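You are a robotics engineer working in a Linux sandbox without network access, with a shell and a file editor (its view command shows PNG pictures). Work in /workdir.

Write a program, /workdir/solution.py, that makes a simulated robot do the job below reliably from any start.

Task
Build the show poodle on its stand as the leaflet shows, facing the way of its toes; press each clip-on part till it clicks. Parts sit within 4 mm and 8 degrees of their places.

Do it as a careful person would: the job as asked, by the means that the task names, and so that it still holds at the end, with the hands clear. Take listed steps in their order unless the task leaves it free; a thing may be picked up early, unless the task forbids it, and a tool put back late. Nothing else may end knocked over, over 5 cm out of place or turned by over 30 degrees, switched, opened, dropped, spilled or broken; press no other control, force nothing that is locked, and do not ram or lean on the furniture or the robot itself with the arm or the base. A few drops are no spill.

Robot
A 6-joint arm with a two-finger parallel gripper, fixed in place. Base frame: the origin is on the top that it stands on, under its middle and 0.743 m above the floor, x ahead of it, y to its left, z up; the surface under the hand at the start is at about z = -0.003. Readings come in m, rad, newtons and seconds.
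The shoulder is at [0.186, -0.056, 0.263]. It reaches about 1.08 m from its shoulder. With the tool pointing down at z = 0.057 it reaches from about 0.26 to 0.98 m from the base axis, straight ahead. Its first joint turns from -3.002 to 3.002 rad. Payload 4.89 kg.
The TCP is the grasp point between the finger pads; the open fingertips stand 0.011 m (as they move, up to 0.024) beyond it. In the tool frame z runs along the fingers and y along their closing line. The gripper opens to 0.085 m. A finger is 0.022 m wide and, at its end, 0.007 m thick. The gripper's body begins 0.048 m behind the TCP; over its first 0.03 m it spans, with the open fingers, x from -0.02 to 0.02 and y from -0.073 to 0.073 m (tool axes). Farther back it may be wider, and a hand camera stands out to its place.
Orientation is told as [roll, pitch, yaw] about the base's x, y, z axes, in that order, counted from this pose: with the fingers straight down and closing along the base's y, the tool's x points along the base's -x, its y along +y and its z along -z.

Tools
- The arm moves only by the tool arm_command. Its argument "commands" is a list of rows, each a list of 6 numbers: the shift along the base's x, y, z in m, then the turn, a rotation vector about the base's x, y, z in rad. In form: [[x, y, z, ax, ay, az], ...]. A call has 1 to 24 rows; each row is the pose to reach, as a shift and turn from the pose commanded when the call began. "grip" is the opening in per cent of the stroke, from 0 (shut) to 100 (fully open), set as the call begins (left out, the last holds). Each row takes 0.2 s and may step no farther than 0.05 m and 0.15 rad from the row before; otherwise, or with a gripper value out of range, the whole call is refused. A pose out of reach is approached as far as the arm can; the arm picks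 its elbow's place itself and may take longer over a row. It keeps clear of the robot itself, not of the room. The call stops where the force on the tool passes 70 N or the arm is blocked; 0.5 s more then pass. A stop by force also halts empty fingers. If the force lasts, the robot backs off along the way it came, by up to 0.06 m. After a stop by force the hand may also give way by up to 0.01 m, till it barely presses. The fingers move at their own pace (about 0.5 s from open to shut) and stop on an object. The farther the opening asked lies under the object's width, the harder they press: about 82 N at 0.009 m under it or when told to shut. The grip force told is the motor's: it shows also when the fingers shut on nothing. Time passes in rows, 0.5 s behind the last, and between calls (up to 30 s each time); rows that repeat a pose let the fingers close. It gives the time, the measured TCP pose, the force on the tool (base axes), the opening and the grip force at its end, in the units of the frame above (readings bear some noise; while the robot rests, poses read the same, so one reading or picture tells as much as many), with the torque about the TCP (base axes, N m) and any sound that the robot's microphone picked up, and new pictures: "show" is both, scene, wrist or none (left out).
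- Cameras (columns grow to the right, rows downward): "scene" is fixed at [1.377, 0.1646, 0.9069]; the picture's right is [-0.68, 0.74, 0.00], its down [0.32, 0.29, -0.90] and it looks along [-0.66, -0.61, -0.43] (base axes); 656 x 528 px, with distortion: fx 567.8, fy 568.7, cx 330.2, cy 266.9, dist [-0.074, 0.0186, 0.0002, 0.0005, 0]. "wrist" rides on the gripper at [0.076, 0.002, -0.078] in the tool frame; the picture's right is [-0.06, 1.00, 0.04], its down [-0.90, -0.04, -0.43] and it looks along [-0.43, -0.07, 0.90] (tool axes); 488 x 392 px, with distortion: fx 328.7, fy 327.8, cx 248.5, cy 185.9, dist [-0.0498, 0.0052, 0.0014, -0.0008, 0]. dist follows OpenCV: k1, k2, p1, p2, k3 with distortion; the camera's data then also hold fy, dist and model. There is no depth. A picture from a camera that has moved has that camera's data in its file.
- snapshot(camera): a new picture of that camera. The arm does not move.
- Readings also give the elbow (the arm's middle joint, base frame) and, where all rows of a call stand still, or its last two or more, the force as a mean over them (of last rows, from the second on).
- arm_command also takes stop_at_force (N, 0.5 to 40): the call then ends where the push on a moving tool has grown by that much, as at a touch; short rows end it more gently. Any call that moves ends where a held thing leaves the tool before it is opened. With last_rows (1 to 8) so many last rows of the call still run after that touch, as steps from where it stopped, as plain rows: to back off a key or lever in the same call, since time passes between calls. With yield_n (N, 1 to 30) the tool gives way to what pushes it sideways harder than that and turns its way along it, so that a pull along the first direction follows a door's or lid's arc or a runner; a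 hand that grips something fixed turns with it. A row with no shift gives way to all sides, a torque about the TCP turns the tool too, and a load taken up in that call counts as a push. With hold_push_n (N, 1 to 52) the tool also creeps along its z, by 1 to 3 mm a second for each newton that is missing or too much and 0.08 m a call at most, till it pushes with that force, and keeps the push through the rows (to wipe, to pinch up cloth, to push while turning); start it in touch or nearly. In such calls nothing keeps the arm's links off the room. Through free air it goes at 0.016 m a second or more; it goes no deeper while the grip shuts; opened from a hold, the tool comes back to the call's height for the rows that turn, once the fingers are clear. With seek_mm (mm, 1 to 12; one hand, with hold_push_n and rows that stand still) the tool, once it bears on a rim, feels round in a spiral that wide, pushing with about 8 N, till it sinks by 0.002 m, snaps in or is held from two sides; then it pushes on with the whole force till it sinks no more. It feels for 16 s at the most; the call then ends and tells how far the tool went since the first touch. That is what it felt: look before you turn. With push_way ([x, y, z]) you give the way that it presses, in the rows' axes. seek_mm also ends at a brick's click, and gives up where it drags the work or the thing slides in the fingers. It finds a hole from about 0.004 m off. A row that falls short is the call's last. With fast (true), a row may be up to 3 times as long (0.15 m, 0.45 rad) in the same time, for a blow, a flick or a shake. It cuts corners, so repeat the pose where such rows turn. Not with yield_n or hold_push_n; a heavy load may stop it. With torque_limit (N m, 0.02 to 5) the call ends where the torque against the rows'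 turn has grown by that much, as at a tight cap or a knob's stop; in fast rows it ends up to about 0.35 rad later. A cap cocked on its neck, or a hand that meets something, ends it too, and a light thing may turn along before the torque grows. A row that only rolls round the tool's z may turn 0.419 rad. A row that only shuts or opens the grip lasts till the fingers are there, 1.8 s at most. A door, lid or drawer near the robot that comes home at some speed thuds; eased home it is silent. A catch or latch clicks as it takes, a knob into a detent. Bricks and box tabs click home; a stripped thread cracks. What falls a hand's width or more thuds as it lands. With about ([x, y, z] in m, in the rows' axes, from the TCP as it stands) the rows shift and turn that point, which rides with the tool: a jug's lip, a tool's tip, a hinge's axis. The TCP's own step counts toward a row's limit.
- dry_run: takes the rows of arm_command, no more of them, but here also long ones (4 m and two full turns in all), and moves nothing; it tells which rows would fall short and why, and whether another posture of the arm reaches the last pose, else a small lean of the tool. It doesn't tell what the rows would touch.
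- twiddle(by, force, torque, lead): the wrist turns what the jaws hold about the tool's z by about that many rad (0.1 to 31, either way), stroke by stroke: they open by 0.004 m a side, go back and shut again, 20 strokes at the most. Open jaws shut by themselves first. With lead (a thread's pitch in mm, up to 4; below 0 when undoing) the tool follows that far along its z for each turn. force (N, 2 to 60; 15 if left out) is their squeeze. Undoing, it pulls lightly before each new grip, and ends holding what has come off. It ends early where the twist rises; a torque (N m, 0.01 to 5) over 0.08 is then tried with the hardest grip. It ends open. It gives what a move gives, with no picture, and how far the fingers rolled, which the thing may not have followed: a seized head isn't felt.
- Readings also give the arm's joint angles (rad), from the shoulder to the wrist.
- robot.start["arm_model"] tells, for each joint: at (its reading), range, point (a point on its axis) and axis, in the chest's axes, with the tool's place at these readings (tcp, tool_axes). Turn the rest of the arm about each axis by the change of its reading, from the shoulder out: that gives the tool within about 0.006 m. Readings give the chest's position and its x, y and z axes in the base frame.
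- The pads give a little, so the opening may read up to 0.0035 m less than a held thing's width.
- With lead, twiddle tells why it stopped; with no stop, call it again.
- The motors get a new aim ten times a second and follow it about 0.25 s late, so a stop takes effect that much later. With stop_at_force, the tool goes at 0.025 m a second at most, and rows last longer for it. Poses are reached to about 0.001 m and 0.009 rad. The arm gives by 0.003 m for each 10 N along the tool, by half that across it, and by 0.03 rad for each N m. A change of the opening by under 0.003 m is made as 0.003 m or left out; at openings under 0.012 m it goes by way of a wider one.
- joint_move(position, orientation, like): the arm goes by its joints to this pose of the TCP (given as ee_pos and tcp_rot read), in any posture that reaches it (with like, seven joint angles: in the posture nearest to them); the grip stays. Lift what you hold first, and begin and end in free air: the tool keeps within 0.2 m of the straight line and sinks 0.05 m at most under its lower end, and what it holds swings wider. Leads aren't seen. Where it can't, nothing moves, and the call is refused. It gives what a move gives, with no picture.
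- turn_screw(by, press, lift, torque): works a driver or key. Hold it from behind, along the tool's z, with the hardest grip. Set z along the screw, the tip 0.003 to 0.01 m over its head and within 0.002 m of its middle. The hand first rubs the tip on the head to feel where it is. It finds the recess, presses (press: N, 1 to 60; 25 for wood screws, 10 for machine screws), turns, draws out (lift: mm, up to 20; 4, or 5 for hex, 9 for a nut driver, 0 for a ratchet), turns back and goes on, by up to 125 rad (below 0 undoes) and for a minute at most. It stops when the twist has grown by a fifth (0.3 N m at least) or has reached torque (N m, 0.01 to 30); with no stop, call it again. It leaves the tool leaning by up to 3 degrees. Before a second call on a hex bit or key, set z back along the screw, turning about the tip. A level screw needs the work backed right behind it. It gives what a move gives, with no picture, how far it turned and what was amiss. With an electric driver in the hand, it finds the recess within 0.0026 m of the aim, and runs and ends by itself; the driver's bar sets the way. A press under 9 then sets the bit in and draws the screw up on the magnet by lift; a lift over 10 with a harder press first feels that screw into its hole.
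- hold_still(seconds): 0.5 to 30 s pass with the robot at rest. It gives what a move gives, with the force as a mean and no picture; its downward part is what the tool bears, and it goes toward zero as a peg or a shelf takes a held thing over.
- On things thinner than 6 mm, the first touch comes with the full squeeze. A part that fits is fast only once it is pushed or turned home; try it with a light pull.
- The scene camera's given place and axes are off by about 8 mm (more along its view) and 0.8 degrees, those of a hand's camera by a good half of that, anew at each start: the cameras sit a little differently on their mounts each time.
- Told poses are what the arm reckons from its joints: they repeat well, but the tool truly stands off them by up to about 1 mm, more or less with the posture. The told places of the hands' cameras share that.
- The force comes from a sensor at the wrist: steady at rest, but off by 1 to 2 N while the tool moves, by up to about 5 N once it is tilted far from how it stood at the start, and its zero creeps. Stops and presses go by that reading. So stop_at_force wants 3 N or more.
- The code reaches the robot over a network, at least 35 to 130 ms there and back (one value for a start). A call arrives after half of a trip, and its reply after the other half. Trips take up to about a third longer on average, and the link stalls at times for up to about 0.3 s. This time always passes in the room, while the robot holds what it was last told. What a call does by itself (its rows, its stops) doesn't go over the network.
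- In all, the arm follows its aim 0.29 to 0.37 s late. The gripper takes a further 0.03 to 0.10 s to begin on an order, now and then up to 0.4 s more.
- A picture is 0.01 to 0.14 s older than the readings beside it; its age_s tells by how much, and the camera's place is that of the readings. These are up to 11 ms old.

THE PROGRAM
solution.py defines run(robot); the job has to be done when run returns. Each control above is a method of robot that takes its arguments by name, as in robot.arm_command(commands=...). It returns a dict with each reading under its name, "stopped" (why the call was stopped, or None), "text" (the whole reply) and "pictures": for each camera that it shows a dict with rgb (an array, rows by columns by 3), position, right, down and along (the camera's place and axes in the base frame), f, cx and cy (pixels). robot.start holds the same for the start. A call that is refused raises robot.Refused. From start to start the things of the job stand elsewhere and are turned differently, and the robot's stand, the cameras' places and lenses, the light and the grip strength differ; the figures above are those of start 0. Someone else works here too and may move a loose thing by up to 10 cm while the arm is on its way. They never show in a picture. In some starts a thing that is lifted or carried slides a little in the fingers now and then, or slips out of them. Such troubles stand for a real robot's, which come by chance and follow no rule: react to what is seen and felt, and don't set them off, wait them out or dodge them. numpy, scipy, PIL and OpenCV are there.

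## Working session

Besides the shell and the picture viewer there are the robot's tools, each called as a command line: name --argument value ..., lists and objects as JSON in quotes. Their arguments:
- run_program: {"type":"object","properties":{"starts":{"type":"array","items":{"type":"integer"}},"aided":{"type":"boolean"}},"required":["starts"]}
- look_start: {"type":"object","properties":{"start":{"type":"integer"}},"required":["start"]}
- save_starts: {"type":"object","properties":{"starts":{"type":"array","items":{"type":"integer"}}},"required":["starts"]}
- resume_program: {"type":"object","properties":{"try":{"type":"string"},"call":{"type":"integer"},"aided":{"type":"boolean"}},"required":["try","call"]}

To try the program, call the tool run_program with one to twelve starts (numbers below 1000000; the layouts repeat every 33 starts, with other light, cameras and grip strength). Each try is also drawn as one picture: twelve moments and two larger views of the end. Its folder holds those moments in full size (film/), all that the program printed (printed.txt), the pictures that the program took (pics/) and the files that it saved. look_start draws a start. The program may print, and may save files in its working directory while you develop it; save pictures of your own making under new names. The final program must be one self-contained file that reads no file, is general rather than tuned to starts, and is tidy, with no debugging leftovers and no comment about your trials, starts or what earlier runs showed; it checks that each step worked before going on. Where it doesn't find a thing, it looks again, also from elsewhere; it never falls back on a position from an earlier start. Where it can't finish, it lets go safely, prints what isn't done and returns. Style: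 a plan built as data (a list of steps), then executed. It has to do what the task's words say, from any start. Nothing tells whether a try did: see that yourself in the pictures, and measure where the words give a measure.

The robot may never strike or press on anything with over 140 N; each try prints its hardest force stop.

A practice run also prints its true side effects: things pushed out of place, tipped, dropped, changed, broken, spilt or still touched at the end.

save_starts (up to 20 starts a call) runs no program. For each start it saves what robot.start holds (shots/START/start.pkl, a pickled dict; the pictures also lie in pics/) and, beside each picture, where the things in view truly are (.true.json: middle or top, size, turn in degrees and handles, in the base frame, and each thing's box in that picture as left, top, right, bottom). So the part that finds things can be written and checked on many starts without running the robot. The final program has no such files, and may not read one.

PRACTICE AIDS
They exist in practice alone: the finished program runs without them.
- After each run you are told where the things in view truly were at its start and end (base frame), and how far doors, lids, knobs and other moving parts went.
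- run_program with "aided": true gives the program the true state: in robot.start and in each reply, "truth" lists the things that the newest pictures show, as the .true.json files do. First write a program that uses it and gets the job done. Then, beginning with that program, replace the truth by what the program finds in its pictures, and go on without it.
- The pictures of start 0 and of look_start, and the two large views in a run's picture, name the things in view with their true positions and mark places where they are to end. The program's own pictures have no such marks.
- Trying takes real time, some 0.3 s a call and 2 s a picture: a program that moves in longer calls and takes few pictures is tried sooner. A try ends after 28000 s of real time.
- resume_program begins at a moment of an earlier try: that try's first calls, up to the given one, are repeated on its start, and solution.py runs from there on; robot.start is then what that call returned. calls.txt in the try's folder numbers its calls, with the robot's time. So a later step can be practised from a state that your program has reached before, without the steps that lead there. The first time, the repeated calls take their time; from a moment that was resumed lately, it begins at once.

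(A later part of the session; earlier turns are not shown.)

```bash
cd /workdir && sed -n 272,310p src/60_build.py; cat src/40_kin.py src/42_hand.py src/44_room.py
```

```text
    def shove(self, thing):
        """Pushes a hemmed-in part into the open; tells whether there was a way to."""
        arm = self.arm
        for tool, shift in itertools.islice(shoves(thing, arm), 10):
            if arm.travel(backed_off(tool, 0.035), 0):
                reached = arm.feel_to(tool, 0.004, 4)
                if reached:
                    arm.follow([tool.shifted(shift)], 0.004, stop_at_force=3)
                arm.shift(-0.04 * tool.R[:, 2])
                if reached:
                    self.failed_grasps.clear()
                    self.room.lose(thing)
                    return True
        return False

    def pick(self, thing, views, step=None):
        """Takes and lifts a part that has just been measured in these views."""
        arm = self.arm
        if not views:
            raise Trouble("it has moved")
        if sum(length(tool.p - thing.centre) < 0.05 for tool in self.failed_grasps) > 2 and self.shove(thing):
            raise Trouble("it lay too close to something")
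        for grasp in itertools.islice(self.best_grasps(thing, step), 60):
            if arm.travel(grasp.ready, grasp.opening):
                break
        else:
            self.shove(thing)
            raise Trouble("there is no way to take it")
        view, seen, others = arm.picture(), thing.at(thing.pose), self.room.besides(thing)
        adjust([seen], views + [view], ties(2 * MM, 0.03), others, (4, 2.5, 2))
        if agreement(seen, [view], others) < 0.45:
            raise Trouble("it has moved")
        goal = grasp.tool.shifted(seen.centre - thing.centre)
        thing.pose = seen.pose
        if not self.close_on(thing, grasp, goal):
            self.failed_grasps.append(goal)
            arm.grip(grasp.opening)
            arm.follow([grasp.ready], 0.01)
            raise Trouble("the fingers did not get hold of it")
# ----------------------------------------------------------------------------------- the arm

class Linkage:
    """The arm's geometry, in the posture with the elbow up and the wrist outward."""

    UPPER, FORE, SIDE, WRIST, TOOL = 0.425, 0.392, 0.134, 0.100, 0.242
    GIRTH = 0.153  # the wrist stays this far from the shoulder and its column
    SLACK = 0.155  # the elbow stays this much farther from straight, unless the fingers need the reach

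    def __init__(self, start):
        model = start["arm_model"]
        self.base = np.add(start["chest position"], model["point"][0])
        self.limits = np.delete(np.array(model["range"], float), 2, 0)
        self.limits[4] = 0.24, np.pi - 0.24

    def joints(self, pose, margin=0.06, slack=SLACK):
        """The joint angles that give this tool pose and stay `margin` within their limits, or None."""
        x, _, z = pose.R.T
        centre = pose.p - self.TOOL * z - self.base
        if length(centre[:2]) < self.SIDE + 0.02:
            return None
        pan = bearing(centre) - np.arcsin(self.SIDE / length(centre[:2]))
        out, side = heading(pan), heading(pan + np.pi / 2)
        pitch = np.arctan2(z @ out, z[2]) % (2 * np.pi) - np.pi / 2
        link = np.sin(pitch) * out + np.cos(pitch) * EZ
        far, high = (centre - self.WRIST * link) @ out, centre[2] - self.WRIST * link[2]
        cosine = (far ** 2 + high ** 2 - self.UPPER ** 2 - self.FORE ** 2) / (2 * self.UPPER * self.FORE)
        if abs(cosine) >= 1 or np.hypot(far, max(high, 0)) < self.GIRTH + 0.3 * margin:
            return None
        elbow = np.arccos(cosine)
        lift = np.arctan2(far, high) - np.arctan2(self.FORE * np.sin(elbow), self.UPPER + self.FORE * cosine)
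        angles = np.array([pan, lift, elbow, lift + elbow + np.pi / 2 - pitch, np.arccos(np.clip(z @ side, -1, 1)),
                           np.arctan2(pose.R[:, 1] @ link, -x @ link)])
        spare = np.r_[angles - self.limits[:, 0], self.limits[:, 1] - angles, elbow - slack - self.limits[2, 0]]
        return angles if spare.min() > margin else None

    def chain(self, angles):
        """The tool pose at these angles, and the links as capsules: (one end, the other end, radius)."""
        pan, lift, elbow, bend, cant, roll = angles
        out, side = heading(pan), heading(pan + np.pi / 2)
        pitch = lift + elbow + np.pi / 2 - bend
        upper, fore, link, drop = (np.sin(a) * out + np.cos(a) * EZ for a in (lift, lift + elbow, pitch, pitch + np.pi / 2))
        knee = self.base + self.UPPER * upper
        wrist = knee + self.FORE * fore
        corner, hinge = wrist + self.SIDE * side, knee + 0.138 * side
        centre = corner + self.WRIST * link
        z = np.sin(cant) * drop + np.cos(cant) * side
        x = -np.cos(roll) * link - np.sin(roll) * np.cross(z, link)
        links = [(self.base + 0.138 * side, hinge, 0.055), (knee, wrist, 0.055),
                 (hinge - 0.025 * side, hinge + 0.025 * side, 0.077), (wrist, wrist, 0.068),
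                 (wrist, corner, 0.048), (corner, centre, 0.048), (centre, centre + 0.11 * z, 0.041)]
        return Pose(centre + self.TOOL * z, np.c_[x, np.cross(z, x), z]), links

    @staticmethod
    def to_mast(angles):
        """How far the first joint may yet turn to the right before the elbow comes to the robot's mast."""
        return angles[0] - np.interp(angles[1], (0.15, 0.3, 0.45, 0.6, 0.85), (-1.98, -1.88, -1.9, -1.95, -2.12))

    def sweep(self, first, last):
        """Tool poses from one set of joint angles to another."""
        count = int(np.ceil(max(np.abs((last - first) * [22, 20, 14, 8, 8, 7.5]).max(), 1)))
        return [self.chain(first + (last - first) * (k + 1) / count)[0] for k in range(count)]


def rows_through(start, poses, step, spin=0.14):
    """Poses from `start` through `poses`, at most `step` and `spin` apart."""
    path = []
    for pose in poses:
        count = int(np.ceil(max(length(pose.p - start.p) / step, length(rotvec_of(pose.R @ start.R.T)) / spin, 1)))
        path += [start.towards(pose, (k + 1) / count) for k in range(count)]
        start = pose
    return path


def as_commands(start, poses):
    """Rows for these poses; their turns count on past half a circle."""
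    rows, before = [], np.zeros(3)
    for pose in poses:
        short = rotvec_of(pose.R @ start.R.T)
        before = min(short, short - 2 * np.pi * unit(short), key=lambda rotvec: length(rotvec - before))
        rows.append(np.r_[pose.p - start.p, before].tolist())
    return rows


STROKE = 0.085


def tip_reach(gap):
    """How far the fingertips stand beyond the TCP at this opening."""
    return np.sqrt(0.0567 ** 2 - (gap / 2 - 0.0055) ** 2) - 0.032


def hand_boxes(gap):
    """The hand as boxes (low and high corner, tool frame), to be mirrored in y; the pad comes first."""
    y, tip = gap / 2 / MM, tip_reach(gap) / MM
    return MM * np.array([
        [(-11, y, tip - 14), (11, y + 8, tip)],
        [(-11, y, tip - 38), (11, y + 14, tip - 14)],
        [(-19, y - 2, tip - 55), (19, y + 29, tip - 36)],
        [(-20, 0.6 * y, -48), (20, 70, tip - 55)],
        [(-20, -70, -95), (20, 70, -48)],
        [(-31, -39, -270), (31, 39, -82)],
        [(-52, -23, -270), (40, 23, -82)],
        [(30, -28, -135), (100, 28, -76)]])


def to_link(points, link):
    first, last, radius = link
    way = unit(last - first)
    along = np.clip((points - first) @ way, 0, length(last - first))
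    return length(points - first - along[:, None] * way).min(initial=1) - radius


def to_forearm(tool, links):
    """The spare room between the wide open hand and the arm's own forearm."""
    return to_link(tool(list(itertools.product((-0.02, 0.02), (-0.073, 0.073), (-0.095, -0.055, -0.015)))), links[1])


def pinched(points, tip):
    """Where the pads, which reach to `tip`, meet these points (tool frame) along the closing line."""
    between = points[(np.abs(points[:, 0]) < 0.011) & (np.abs(points[:, 2] - tip + 0.018) < 0.019), 1]
    return between.min(initial=0), between.max(initial=0)


def fingers(tool, gap):
    """The fingers as a thing that blocks the hand camera's sight."""
    boxes = hand_boxes(gap)[:3] / MM + [[-1], [1]]
    return Thing(Kind("fingers", [block(*(box * [1, side, 1]).T, "steel") for box in boxes for side in (1, -1)]), tool)


class Room:
    """What is known of the bench and the things on it."""

    def __init__(self):
        self.forget()

    def forget(self):
        self.bench, self.scale = 0.0, 1.0
        self.mats, self.leaflet = [], None
        self.built, self.loose, self.missing = [], [], []
        self.pegs = np.zeros((0, 3))

    @property
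    def things(self):
        return self.built + self.loose

    @property
    def head(self):
        """The built head and what rides on it; it can swivel on the neck."""
        return [thing for thing in self.built if thing.kind in (HEAD, EAR, TOPKNOT)]

    def besides(self, thing):
        return [other for other in self.things if other is not thing]

    def seat(self, step):
        """Where the step's part belongs."""
        carrier = next(thing for thing in self.built if thing.kind is step.carrier)
        return Pose(carrier.world(np.array(step.seat) * MM), carrier.pose.R)

    def lose(self, thing):
        """Notes that a loose part is not where it was thought to be."""
        self.loose.remove(thing)
        self.missing.append(thing)

    def on_mat(self, points, margin):
        found = np.zeros(np.shape(points)[:-1], bool)
        for mat in self.mats:
            found |= mat.beyond(points) < margin
        return found

    def floor(self, points):
        height = Mat.FELT * self.on_mat(points, Mat.RIM_WIDTH)
        if self.built:
            plate = STAND.pieces[0].points.max(0)
            on_plate = np.all(np.abs(self.built[0].local(points)[..., :2]) < plate[:2], -1)
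            height = np.where(on_plate, plate[2] * self.scale, height)
        return self.bench + height

    def obstacles(self, without=None):
        solid = [thing.cloud for thing in self.things + [self.leaflet] if thing not in (None, without)]
        solid += [self.pegs + 2 * MM * heading(angle) + share * Mat.PEG * EZ
                  for angle in np.arange(4) * np.pi / 2 for share in (0.5, 1)]
        return Obstacles(np.vstack([mat.rim for mat in self.mats] + solid), self.floor)

    def outside(self, points, stretch=0.0):
        """How far the points lie outside the part of the bench that the mats span, with `stretch` added at its ends."""
        corners = [mat.pose(np.c_[mat.half * [(1, 1), (1, -1), (-1, 1), (-1, -1)], np.zeros(4)])
                   + stretch * unit(mat.pose.p - other.pose.p) for mat, other in itertools.permutations(self.mats)]
        hull = ConvexHull(np.vstack(corners)[:, :2]).equations
        return (points[..., :2] @ hull[:, :2].T + hull[:, 2]).max(-1)

    def handicap(self, points, base):
        """How awkward places are for the arm: beside tall things, or very near or far."""
        solid = self.obstacles().points
        elbowroom = cKDTree(solid[solid[:, 2] > self.bench + 0.07, :2]).query(points[..., :2], distance_upper_bound=0.14)[0]
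        reach = length((points - base)[..., :2])
        return 0.2 * np.maximum(0.14 - elbowroom, 0) + 0.3 * np.maximum(np.abs(reach - 0.58) - 0.17, 0)

    def escapes(self, thing, base):
        """Level shifts that bring a hemmed-in thing into the open, the best first."""
        tree, found = self.obstacles(thing).tree, []
        for angle in np.arange(36) * np.pi / 18:
            shifts = np.arange(0, 0.13, 0.004)[:, None] * heading(angle)
            places = thing.centre + shifts
            space, outside = np.minimum(tree.query(places)[0], thing.kind.radius + 0.015), self.outside(places)
            passable = (np.minimum.accumulate(space) > 0.7 * space[0]) & (outside < max(outside[0], -0.03) + 0.01)
            score = space - self.handicap(places, base) - 0.06 * length(shifts)
            gain = passable * (score - score[0])
            found.append((gain.max(), shifts[gain.argmax()]))
        return [shift for gain, shift in best_first(found) if gain > 2 * MM]

    def free_places(self, thing, near, base):
        """For a thing that rests at the origin: its poses at each clear spot within easy reach, the best spot first."""
        chart = Chart(np.mean([mat.pose.p for mat in self.mats], 0), 0.62, 5 * MM)
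        points, solid = chart.points(self.floor(chart.points(0.0))), self.obstacles().points
        space = cKDTree(solid[solid[:, 2] > self.bench, :2]).query(chart.xy, distance_upper_bound=0.05)[0]
        outside = self.outside(points, 0.12 if thing.kind.jaws else 0)
        space = np.where((outside < 0.04) & (length(chart.xy - base[:2]) > 0.2), np.minimum(space, 0.05), 0)
        turned = [thing.at(Pose(R=turn(yaw * EZ)) @ thing.pose) for yaw in np.arange(16) * np.pi / 8]
        spares = np.array([cv2.erode(space, chart.shadow(one)) for one in turned])
        score = ((spares.mean(0) + spares.max(0)) / 2 + 1.5 * (points[..., 2] - self.bench) - 0.04 * length(points - near)
                 - self.handicap(points, base))
        score[(outside > -0.025) | (spares.max(0) < 0.008)] = -1
        return [[one.pose.shifted(points[cell]) for one, spare in zip(turned, spares) if spare[cell] >= 0.008]
                for cell in chart.peaks(score, 0.03, -0.5, 8)]


class Obstacles:
    """Measures how far the arm and what it carries stay from a cloud of points and the floor."""

    MARGINS = MM * np.array([1, 1.5, 3, 4, 5, 7, 7, 8])
    CORNERS = np.array(list(itertools.product((0, 1), repeat=3)))

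    def __init__(self, points, floor):
        self.points, self.floor = np.vstack([(0, 0, -9), points[points[:, 2].argsort()]]), floor
        self.tree, self.heights, self.squares = cKDTree(self.points), self.points[:, 2].copy(), length(self.points) ** 2

    @classmethod
    def to_points(cls, tool, gap, points):
        local = tool.R.T @ points.T - (tool.p @ tool.R)[:, None]
        local[1] = np.abs(local[1])
        return min(np.maximum(low - local, local - high).max(0).min(initial=1) - margin
                   for (low, high), margin in zip(hand_boxes(gap)[..., None], cls.MARGINS))

    @classmethod
    def above(cls, tool, gap, floor):
        """The hand's spare height over a floor, for the pads and for the rest."""
        corners = hand_boxes(gap)[:, cls.CORNERS, np.arange(3)]
        corners = tool(np.concatenate([corners, corners * [1, -1, 1]], 1))
        heights = (corners[..., 2] - floor(corners)).min(1)
        return heights[0] - 0.3 * MM, (heights - cls.MARGINS)[1:].min()

    def to_hand(self, tool, gap):
        middle = tool((0.02, 0, -0.06))
        near = self.squares - self.points @ (2 * middle) < 0.14 ** 2 - middle @ middle
        return self.to_points(tool, gap, self.points.compress(near, 0))

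    def to_links(self, links):
        spare = []
        for link in links:
            lowest = min(link[0][2], link[1][2]) - link[2]
            spare += [to_link(self.points[np.searchsorted(self.heights, lowest - 0.03):], link), lowest - 0.025]
        return min(spare) - 6 * MM

    def to_load(self, thing):
        points = thing.world(thing.kind.cloud[::3])
        return min(self.tree.query(points, distance_upper_bound=0.04)[0].min(), (points[:, 2] - self.floor(points)).min())
```

```bash
cd /workdir && cat src/46_arm.py src/50_survey.py
```

```text
class Dropped(Trouble):
    """The held part has left the fingers."""

    def __init__(self, thing):
        super().__init__(f"the {thing.kind.name} slipped out of the fingers")
        self.thing = thing


class Arm:
    """Moves the robot clear of what the room holds. `load` is the held thing, in the tool frame."""

    GIVE = np.array([0.15, 0.15, 0.38]) * MM  # for each newton
    BERTH = 0.02  # kept from everything on the way
    SIDESTEPS = [np.zeros(3)] + [0.025 * heading(angle) for angle in np.arange(8) * np.pi / 4]

    def __init__(self, robot, room):
        self.robot, self.room = robot, room
        self.reading = robot.start
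        self.linkage, self.camera = Linkage(robot.start), Camera()
        self.load, self.clicks, self.stride = None, 0, 0.048
        self.mount = self.pose.inverse() @ self.picture().told

    @property
    def pose(self):
        return Pose(self.reading["ee_pos"], Rotation.from_euler("xyz", self.reading["tcp_rot"]).as_matrix() @ TOOL_DOWN)

    @property
    def gap(self):
        return min(self.reading["finger_gap"], STROKE)

    @property
    def force(self):
        return np.array(self.reading["contact_force"])

    @property
    def joints(self):
        solved = self.linkage.joints(self.pose, 0, 0)
        return np.delete(self.reading["joint angles"], 2) if solved is None else solved

    @property
    def held(self):
        thing = self.load.at(self.pose @ self.load.pose)
        if thing.kind.soft:
            thing.squash(self.pose.R[:, 1], self.gap + 0.5 * MM)
        return thing

    def picture(self):
        view = View(self.robot.snapshot(camera="wrist")["pictures"]["wrist"], self.camera)
        view.add_screen(fingers(self.pose, self.gap))
        if self.room.leaflet:
            view.add_screen(self.room.leaflet)
        return view

    def command(self, rows, **options):
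        try:
            self.reading = self.robot.arm_command(commands=rows, **options)
        except self.robot.Refused as refusal:
            raise Trouble(f"a move was refused ({refusal})") from refusal
        self.clicks += any(sound in str(self.reading.get("heard")) for sound in ("snap", "click"))
        if self.load and self.reading["grasp_force"] < 3:
            thing, self.load = self.load.at(self.held.pose), None
            raise Dropped(thing)
        return not self.reading["stopped"]

    def rest(self, rows=2, **options):
        return self.command([[0.0] * 6] * rows, **options)

    def grip(self, gap):
        self.rest(3, grip=float(np.clip(100 * gap / STROKE, 0, 100)))

    def follow(self, poses, step=0.048, **options):
        """Goes straight from pose to pose; tells whether it got there without a stop."""
        start = self.pose
        path = rows_through(start, poses, step) + poses[-1:]
        for first in range(0, len(path), 21):
            part = path[first:first + 21]
            if not self.command(as_commands(start, part), **options) or length(part[-1].p - self.pose.p) > 0.02:
                return False
            start = part[-1]
        return True

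    def feel_to(self, goal, step, force):
        """Goes gently to the goal, on past mere brushes; False if something stands in the way."""
        idle = self.force
        for _ in range(3):
            if self.follow([goal], step, stop_at_force=force) or length(goal.p - self.pose.p) < 1.5 * MM:
                return True
            if length(self.force - idle) > force:
                break
        return False

    def settle(self, goal, tolerance):
        """Takes out what is left between the tool and its goal; False if it bears on something."""
        idle = self.force
        for _ in range(3):
            if length(goal.p - self.pose.p) < tolerance and length(rotvec_of(goal.R @ self.pose.R.T)) < 0.005:
                break
            self.follow([goal], 0.01)
            if length(self.force - idle) > 3.5:
                return False
        return True

    def shift(self, shift):
        self.follow([self.pose.shifted(shift)], 0.01)

    def push(self, idle, force, lowest):
        """Pushes straight down, bit by bit, up to this force over the `idle` reading or till it clicks."""
        clicks = self.clicks
        for _ in range(25):
            felt = self.force - idle
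            if self.clicks > clicks or felt[2] > force or self.pose.p[2] < lowest:
                break
            self.shift(self.GIVE * np.r_[felt[:2], -np.clip(force - felt[2], 3, 7)])

    def ease(self, idle):
        """Gives way till hardly any force is left on the tool."""
        for _ in range(4):
            if length(self.force - idle) < 2.5:
                break
            self.shift(self.GIVE * (self.force - idle))

    def allows(self, poses):
        """Whether the robot can go through these poses without meeting itself."""
        chosen = [poses[k] for k in np.unique(np.linspace(0, len(poses) - 1, 24).round().astype(int))]
        try:
            return "would fall short" not in self.robot.dry_run(commands=as_commands(self.pose, chosen))
        except self.robot.Refused:
            return False

    def clearance(self, tool, gap, obstacles):
        """The least spare room round hand and arm at this pose; the pads may come near the floor."""
        joints = self.linkage.joints(tool, 0, 0)
        if joints is None:
            return -1.0
        pads, rest = obstacles.above(tool, gap, obstacles.floor)
        links = self.linkage.chain(joints)[1]
        round_links = obstacles.to_links(links)  # a lack of it counts double, as the links feel nothing
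        return min(8 * pads, rest, obstacles.to_hand(tool, gap), round_links, 2 * round_links, 4 * to_forearm(tool, links))

    def raised(self, pose, height):
        """Joint angles for the pose lifted to this height, drawn to mid-reach as far as need be."""
        lifted = pose.shifted(EZ * max(height - pose.p[2], 0))
        outward = (lifted.p - self.linkage.TOOL * pose.R[:, 2] - self.linkage.base) * [1, 1, 0]
        for share in np.linspace(0, 1, 11):
            joints = self.linkage.joints(lifted.shifted(share * (0.5 * unit(outward) - outward)), 0.025)
            if joints is not None:
                return joints
        return None

    def ascent(self, pose, heights, free):
        """A free way up from the pose through as many of the heights as can be; it steps aside where it must."""
        path = [pose]
        for height in heights:
            steps = [self.raised(path[-1].shifted(aside), height) for aside in self.SIDESTEPS]
            options = [(joints, berth) for berth in (self.BERTH, 0.01, 0.003) for joints in steps if joints is not None]
            options.sort(key=lambda option: max(-self.linkage.to_mast(option[0]), 0))
            options = ((self.linkage.chain(joints)[0], berth) for joints, berth in options)
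            higher = next((option for option, berth in options if free([path[-1], option], berth)), None)
            if higher is None:
                break
            path.append(higher)
        return path[1:]

    def routes(self, goal, gap):
        """Ways to the goal that keep clear of the things on the bench, the lowest first."""
        start, obstacles = self.pose, self.room.obstacles()

        def spare(pose):
            room = self.clearance(pose, gap, obstacles)
            return min(room, obstacles.to_load(self.load.at(pose @ self.load.pose))) if self.load else room

        ends = [(pose, max(spare(pose), -0.01)) for pose in (start, goal)]

        def free(poses, berth=self.BERTH):
            return all(spare(pose) > min([berth] + [room - 0.002 + 0.12 * length(pose.p - end.p) for end, room in ends])
                       for pose in rows_through(poses[0], poses[1:], 0.025))

        low, high = sorted((start.p[2], goal.p[2]))
        heights = high + 0.035 * np.arange(np.ceil((low - high) / 0.035), max((0.52 - high) / 0.035, 1))
        up, down = (self.ascent(pose, heights, free) for pose in (start, goal))
        levels = [level for level in range(min(len(up), len(down))) if heights[level] >= high]
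        for level, detour in [(level, False) for level in levels] + [(level, True) for level in levels[-3:]]:
            stops = [self.linkage.joints(pose, 0) for pose in (up[level], down[level])]
            if detour:
                stops[1:1] = [np.r_[stop[0], 0.1, 1.45, 1.55, np.pi / 2, stop[5]] for stop in stops]
            across = [up[level]] + [pose for pair in itertools.pairwise(stops) for pose in self.linkage.sweep(*pair)]
            path = up[:level] + across + down[:level][::-1] + [goal]
            path = [pose for before, pose in zip([start] + path, path) if not pose.matches(before)] or [goal]
            if free(across):
                yield path

    def travel(self, goal, gap=None):
        """Goes to the goal through free air, to end with the fingers `gap` apart; False if there is no way."""
        gap = self.gap if gap is None else gap
        routes = self.routes(goal, min(gap, self.gap)) if self.effort(goal) < np.inf else ()
        path = next(filter(self.allows, itertools.islice(routes, 0, 12, 3)), None)
        if path is None:
            return False
        if gap < self.gap - MM:
            self.grip(gap)
        if not self.follow(path, self.stride):
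            self.stride = 0.015
            raise Trouble(f"the arm was stopped on its way ({self.reading['stopped']})")
        if gap > self.gap + MM and not self.load:
            self.grip(gap)
        return True

    def rise(self, height, step=0.048):
        """Goes up to this height, as straight as the reach allows."""
        joints = self.raised(self.pose, height)
        self.follow([self.pose.shifted(0.02 * EZ)] if joints is None else self.linkage.sweep(self.joints, joints), step)

    def effort(self, goal, slack=Linkage.SLACK):
        """The largest turn of a joint on the way to the goal; far more by the mast, and infinite out of reach."""
        joints = self.linkage.joints(goal, slack=slack)
        return np.inf if joints is None else np.abs(joints - self.joints).max() + 200 * max(0.1 - self.linkage.to_mast(joints), 0)

    def eye_pose(self, target, distance, azimuth, slant):
        """The tool pose that aims the camera at the target, towards `azimuth` and `slant` off plumb."""
        along = np.sin(slant) * heading(azimuth) - np.cos(slant) * EZ
        right = heading(azimuth + np.pi / 2)
        return Pose(target - distance * along, np.c_[right, np.cross(along, right), along]) @ self.mount.inverse()

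    def look(self, target, distance, count, slants=(0.35, 0.6, 0.85), known=(), subject=None):
        """Pictures of the target from directions well apart from each other and from `known` views."""
        obstacles, blockers = self.room.obstacles(), self.room.obstacles(subject).tree
        options = []
        for azimuth, slant, extra in itertools.product(np.arange(16) * np.pi / 8, slants, (0, 0.05, 0.12, 0.2)):
            past_load = 0.42 * distance * heading(azimuth + np.pi / 2) if self.load else 0
            tool = self.eye_pose(target + past_load, distance + extra, azimuth, slant)
            if self.clearance(tool, STROKE, obstacles) > 0.018:
                way = unit(tool(self.mount.p) - target)
                sight = blockers.query(target + np.arange(0.035, distance + extra, 0.01)[:, None] * way)[0].min()
                options.append((tool, way, -4 * extra - 50 * max(0.018 - sight, 0)))
        views = []
        while options and len(views) < count:
            ways = [view.pose.p - target for view in (*known, *views)]
            options.sort(key=lambda option: option[2] - 0.08 * self.effort(option[0])
                         + min([1.2] + [angle_between(option[1], way) for way in ways]))
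            if self.travel(options.pop()[0], None if self.load else STROKE):
                views.append(self.picture())
                if self.load:
                    views[-1].add_screen(self.held)
        return views or [self.picture()]


# ------------------------------------------------------------------------------------ looking

class Lookout:
    """Keeps the room's account of things true, by looking with the hand camera."""

    HEIGHT = 0.36  # the TCP stays above this till the things on the bench are known

    def __init__(self, arm, room):
        self.arm, self.room = arm, room

    def from_above(self, target, offset):
        """A picture of the target from high up, as near to this offset from it as the arm gets."""
        for share in np.linspace(0, 0.8, 9):
            place = target + offset - self.arm.linkage.base * [1, 1, 0]
            sight = (share * (place - 0.55 * unit(place)) - offset) * [1, 1, 0] - (self.HEIGHT + 0.08) * EZ
            tool = self.arm.eye_pose(target, length(sight), bearing(sight), angle_between(sight, -EZ))
            if self.arm.travel(tool.shifted(EZ * max(self.HEIGHT - tool.p[2], 0)), STROKE):
                return [self.arm.picture()]
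        return []

    def overviews(self):
        """Looks for the mats and tours them; gives their middles and the pictures each time a tour bears them out."""
        arm, scene = self.arm, Camera()
        views = [View(arm.robot.start["pictures"]["scene"], scene)]
        arm.rise(self.HEIGHT + 0.04)
        ahead = bearing(arm.pose.p)
        for swivel in (0, 0.6, -0.6, 1.2, -1.2, 0.3, -0.3):
            guessed = spot_mats(views)
            if guessed:
                views = self.tour(guessed, swivel / 4)
                middles = spot_mats(views)
                if middles and all(length(np.subtract(guessed, middle)).min() < 0.09 for middle in middles):
                    yield middles, views
            else:
                views += self.from_above(0.7 * heading(ahead + swivel), -0.3 * heading(ahead + swivel))
                views.append(View(arm.robot.snapshot(camera="scene")["pictures"]["scene"], scene))

    def tour(self, middles, swivel):
        near, far = middles
        middle, along = (near + far) / 2, unit(far - near)
        front = np.cross(EZ, along) * np.sign(np.cross(EZ, along) @ middle)
        leaflet = middle - 0.22 * front
        stations = [(near, -0.2, 0.05), (near, -0.02, 0.22), (near, 0, -0.08), (near, 0.2, 0.03),
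                    (leaflet - 0.06 * along, -0.06, 0.28), (leaflet, 0, 0.34), (leaflet + 0.06 * along, 0.06, 0.28),
                    (far, -0.2, 0.22), (far, -0.22, -0.02), (far, 0.03, -0.05), (far, 0.14, -0.28)]
        return [view for target, a, b in stations for view in self.from_above(target, turn(swivel * EZ) @ (a * along + b * front))]

    def survey(self, wanted):
        """Takes stock of the bench, and looks again where that does not work out."""
        reason = "the mats with the parts were not found"
        for middles, views in self.overviews():
            try:
                return self.take_stock(wanted, middles, views)
            except Trouble as trouble:
                reason = trouble
                self.room.forget()
                self.arm.camera.correction = Pose()
        raise Lost(reason)

    def take_stock(self, wanted, middles, views):
        """Finds leaflet, stand, mats and the wanted parts, and calibrates the hand camera on them."""
        room = self.room
        balance_white(views, middles)
        room.leaflet = find_leaflet(views, room.bench)
        close = self.find_stand(views, (middles[0] + middles[1]) / 2)
        stand = room.built[0]
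        room.bench, room.scale = stand.pose.p[2], stand.scale
        room.leaflet = find_leaflet(views, room.bench)
        for view in views + close:
            view.add_screen(room.leaflet)
        room.mats = [Mat(views, middle, room.bench) for middle in middles]
        self.find_parts(wanted, views + close, [Chart(mat.pose.p, 0.33, 2 * MM) for mat in room.mats])
        sure = [thing for thing in room.loose if likeness(thing, best_views(views, thing.centre), room.things) > 0.85]
        adjust([stand] + sure, views + close, ties(0.01, (1e-3, 1e-3, 0.1)), room.loose, (2.5, 2), calibrate=True)
        room.bench, room.scale = stand.pose.p[2], stand.scale
        room.mats = [Mat(views, middle, room.bench) for middle in middles]
        self.note_pegs(views + close, stand.centre, np.inf)

    def find_stand(self, views, middle):
        """Measures the stand from near by, and which way its toes point; gives the new pictures."""
        for _, stand in candidates(STAND, self.room, views, Chart(middle, 0.3, 2 * MM))[:4]:
            stand.pose = Pose(stand.pose.p, turn(EZ * bearing(stand.pose.R[:, 0])))
            self.room.built = [stand]
            close = self.arm.look(stand.centre, 0.29, 5, (0.15, 0.45, 0.7), subject=stand)
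            adjust([stand], close, LEVEL, reaches=(16, 12, 8, 5, 3), calibrate=True)
            stand = max(stand, stand.at(stand.pose @ Pose(R=turn(np.pi * EZ))), key=lambda guess: agreement(guess, close))
            adjust([stand], close + views, LEVEL, reaches=(4, 2.5, 2), calibrate=True)
            if agreement(stand, close) > 0.7:
                self.room.built = [stand]
                return close
            self.arm.camera.correction = Pose()
        raise Trouble("the stand was not found")

    def find_parts(self, wanted, views, charts):
        """Adds to the loose parts those of the wanted kinds that the views show on the charts."""
        room, wanted = self.room, list(wanted)
        for tries, least in ((3, 0.85), (10, 0.7)):
            guesses = [guess for chart in charts for kind in dict.fromkeys(wanted)
                       for guess in candidates(kind, room, views, chart, room.things, tries + 2 * wanted.count(kind))]
            for score, thing in best_first(guesses):
                if score > least and thing.kind in wanted and not any(clash(thing, other) for other in room.things):
                    wanted.remove(thing.kind)
                    room.loose.append(thing)

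    def note_pegs(self, views, near, radius):
        """Renews what is known of the mats' pegs round a place; an upright part may hide one."""
        room = self.room
        hidden = [thing.pose.p for thing in room.loose if thing.axis[2] > 0.98 and radius == np.inf]
        feet = np.vstack([mat.pegs(views, room.things) for mat in room.mats] + hidden)
        shown = seen_values(views, room.pegs + Mat.PEG / 2 * EZ, lambda view: view.uncovered(room.things, 8))
        kept = (length(room.pegs - near) > radius) | (np.nansum(shown, 0) < 2)
        room.pegs = np.vstack([room.pegs[kept], feet[length(feet - near) <= radius]])

    def search(self, kind, places):
        """Looks at one place after another till a further part of this kind turns up; gives what it found."""
        room, before = self.room, len(self.room.loose)
        for place in places:
            place = np.r_[place[:2], room.bench]
            views = self.arm.look(place, 0.33, 3, (0.2, 0.45, 0.7))
            if len(views) > 1:
                self.find_parts([kind], views, [Chart(place, 0.28, 2 * MM)])
            if len(room.loose) > before:
                break
        return room.loose[before:]

    def find_missing(self):
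        """Looks round where parts have gone missing."""
        while self.room.missing:
            thing = self.room.missing.pop()
            self.search(thing.kind, [thing.centre])

    def find_any(self, kind):
        """Looks all over the bench for a part of this kind."""
        first, second = (mat.pose.p for mat in self.room.mats)
        aside = 0.35 * np.cross(EZ, second - first)
        places = [first + share * (second - first) + side * aside for side in (0, 1, -1) for share in (0, 0.5, 1, -0.4, 1.4)]
        return self.search(kind, sorted(places, key=lambda place: length(place - self.arm.pose.p)))

    def identify(self, thing, views):
        """The ways in which a loose part may lie near its known place, as (likeness, thing), the best first."""
        room, kind, others = self.room, thing.kind, self.room.besides(thing)
        chart = Chart(thing.centre, kind.radius + 0.04, 1.5 * MM)
        kept = Thing(kind, thing.pose, room.scale)
        adjust([kept], views, ties(4 * MM, 0.1), others, (8, 5, 3, 2))
        guesses = [(likeness(kept, views, others), kept)]
        guesses += candidates(kind, room, views, chart, others, 2)
        guesses = best_first((score + 0.02 * (guess.axis[2] > 0.9), guess) for score, guess in guesses
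                             if not any(clash(guess, other) for other in others))
        if guesses and kind.bead:
            score, best = guesses[0]
            unseen = [(score, turned_to(best, EZ, kind.grip * EZ))] if kind is POMPOM else guesses
            return best_first(by_its_bore(best, views, others)) or unseen
        return guesses

    def measure(self, thing):
        """Measures a loose part from near by; gives the pictures, or None if it is no longer there."""
        room, kind, views = self.room, thing.kind, []
        for count in (2, 2 if kind.bead else 1):
            slants = (0.85, 1.05) if kind.bead and views else (0.35, 0.6, 0.85)
            views += self.arm.look(thing.centre, 0.14 + kind.radius, count, slants, views, thing)
            guesses = self.identify(thing, views) if len(views) > 1 else []
            score, best = guesses[0] if guesses else (0, None)
            rivals = [other + 0.06 for other, guess in guesses if guess.axis @ best.axis < 0.8 and not kind.reversible]
            if score > max([0.8] + rivals) and kind is not POMPOM:
                break
        if score < 0.6:
            room.lose(thing)
            return None
        thing.pose, thing.scale = best.pose, room.scale
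        if kind.reversible and thing.axis[2] < 0:
            thing.nudge(np.zeros(3), np.pi * thing.pose.R[:, 0])
        self.note_pegs(views, thing.centre, kind.radius + 0.025)
        return views

    def measure_load(self, view):
        """Finds how the held part sits in the fingers; gives how far it has slid, or infinity if it can't be made out."""
        arm, tool, before = self.arm, self.arm.pose, self.arm.held
        thing, score = None, 0.25
        swivel, roll = 0.1 if before.kind in (TOPKNOT, POMPOM) else 1.0, 0.05 if before.kind is BODY else 0.01
        stiffness = ties(np.array([3, 0.3, 3]) * MM, swivel * np.array([roll, 0.04, 0.01]), tool.R)
        lever = before.world(before.kind.grip * EZ) - before.centre
        stiffness[:3, 3:] = np.cross(lever, stiffness[:3, :3])
        slips = itertools.product((0, 5, 10, 15, -6), (0, 0.2, -0.2, 0.45, -0.45))
        for slide, pivot in sorted(slips, key=lambda slip: abs(slip[0]) + 30 * abs(slip[1])):
            guess = arm.held
            guess.nudge(slide * MM * unit(tool.R[:, 1] * tool.R[2, 1] - EZ), swivel * pivot * tool.R[:, 1])
            adjust([guess], [view], stiffness, reaches=(12, 10, 8, 5, 3, 2))
            if agreement(guess, [view]) > score + 0.1:
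                thing, score = guess, agreement(guess, [view])
            if score > 0.7:
                break
        if thing is None:
            return np.inf
        # One picture hardly tells the range, so a change of it counts only along with a shift that shows.
        shift, sight = thing.centre - before.centre, unit(thing.centre - view.pose.p)
        limit = 1.5 * length(np.cross(shift, sight))
        thing.nudge(sight * (np.clip(shift @ sight, -limit, limit) - shift @ sight))
        arm.load = thing.at(tool.inverse() @ thing.pose)
        return max(length(thing.centre - before.centre), length(thing.pose.p - before.pose.p))

    def measure_model(self, views, others=()):
        """Follows small shifts of the stand, and turns of the head; False if the stand is not where it was."""
        room = self.room
        model = Group(room.built)
        adjust([model], views, ties((3 * MM, 3 * MM, 0.01 * MM), (1e-5, 1e-5, 0.05)), others, (8, 5, 3, 2))
        if agreement(model, views, others) < 0.5:
            return False
        model.take_along()
        if room.head:
            head, rest = Group(room.head), [*others, *(thing for thing in room.built if thing not in room.head)]
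            guesses = [head.at(head.pose @ Pose(R=turn(yaw * EZ))) for yaw in (0, 0.12, -0.12, 0.3, -0.3)]
            for guess in guesses:
                adjust([guess], views, ties((2 * MM, 2 * MM, 0.01 * MM), (1e-5, 1e-5, 0.1)), rest, (8, 5, 3, 2))
            head.pose = max(guesses, key=lambda guess: agreement(guess, views, rest)).pose
            if agreement(head, views, rest) > 0.55:
                head.take_along()
        return True

    def find_model(self):
        """Finds the stand again where it may have been moved."""
        room, model = self.room, Group(self.room.built)
        views = self.arm.look(model.centre, 0.36, 4, (0.3, 0.6, 0.85))
        guesses = [model] + [model.at(Pose(np.r_[stand.pose.p[:2], room.bench], turn(EZ * bearing(stand.pose.R[:, 0]))))
                             for _, stand in candidates(STAND, room, views, Chart(model.pose.p, 0.3, 2 * MM))]
        for guess in guesses:
            adjust([guess], views, ties((0.01, 0.01, 0.01 * MM), (1e-5, 1e-5, 0.3)), reaches=(12, 8, 5, 3, 2))
        best = max(guesses, key=lambda guess: agreement(guess, views))
        if agreement(best, views) < 0.55:
            raise Lost("the stand was not found again")
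        model.pose = best.pose
        model.take_along()

    def measure_seated(self, thing, step):
        """Measures a part that should be on the step's pin; False if it is not there."""
        views, guesses, others = [], [(0, thing)], self.room.besides(thing)
        for count in (2, 2):
            views += self.arm.look(thing.centre, 0.14 + thing.kind.radius, count, (0.6, 0.85, 1.1), views, thing)
            self.measure_model(views, [thing])
            for lift in np.arange(0, step.entry + 4, 4):
                guess = thing.at(self.room.seat(step).shifted(lift * MM * EZ))
                adjust([guess], views, ties(4 * MM, (0.01, 0.01, 0.1)), others, (6, 4, 2.5, 2))
                guesses = best_first(guesses + [(likeness(guess, views, others), guess)])
                if guesses[0][0] > 0.7:
                    thing.pose = guess.pose
                    return True
        score, guess = guesses[0]
        thing.pose = guess.pose
        return score > 0.5
```

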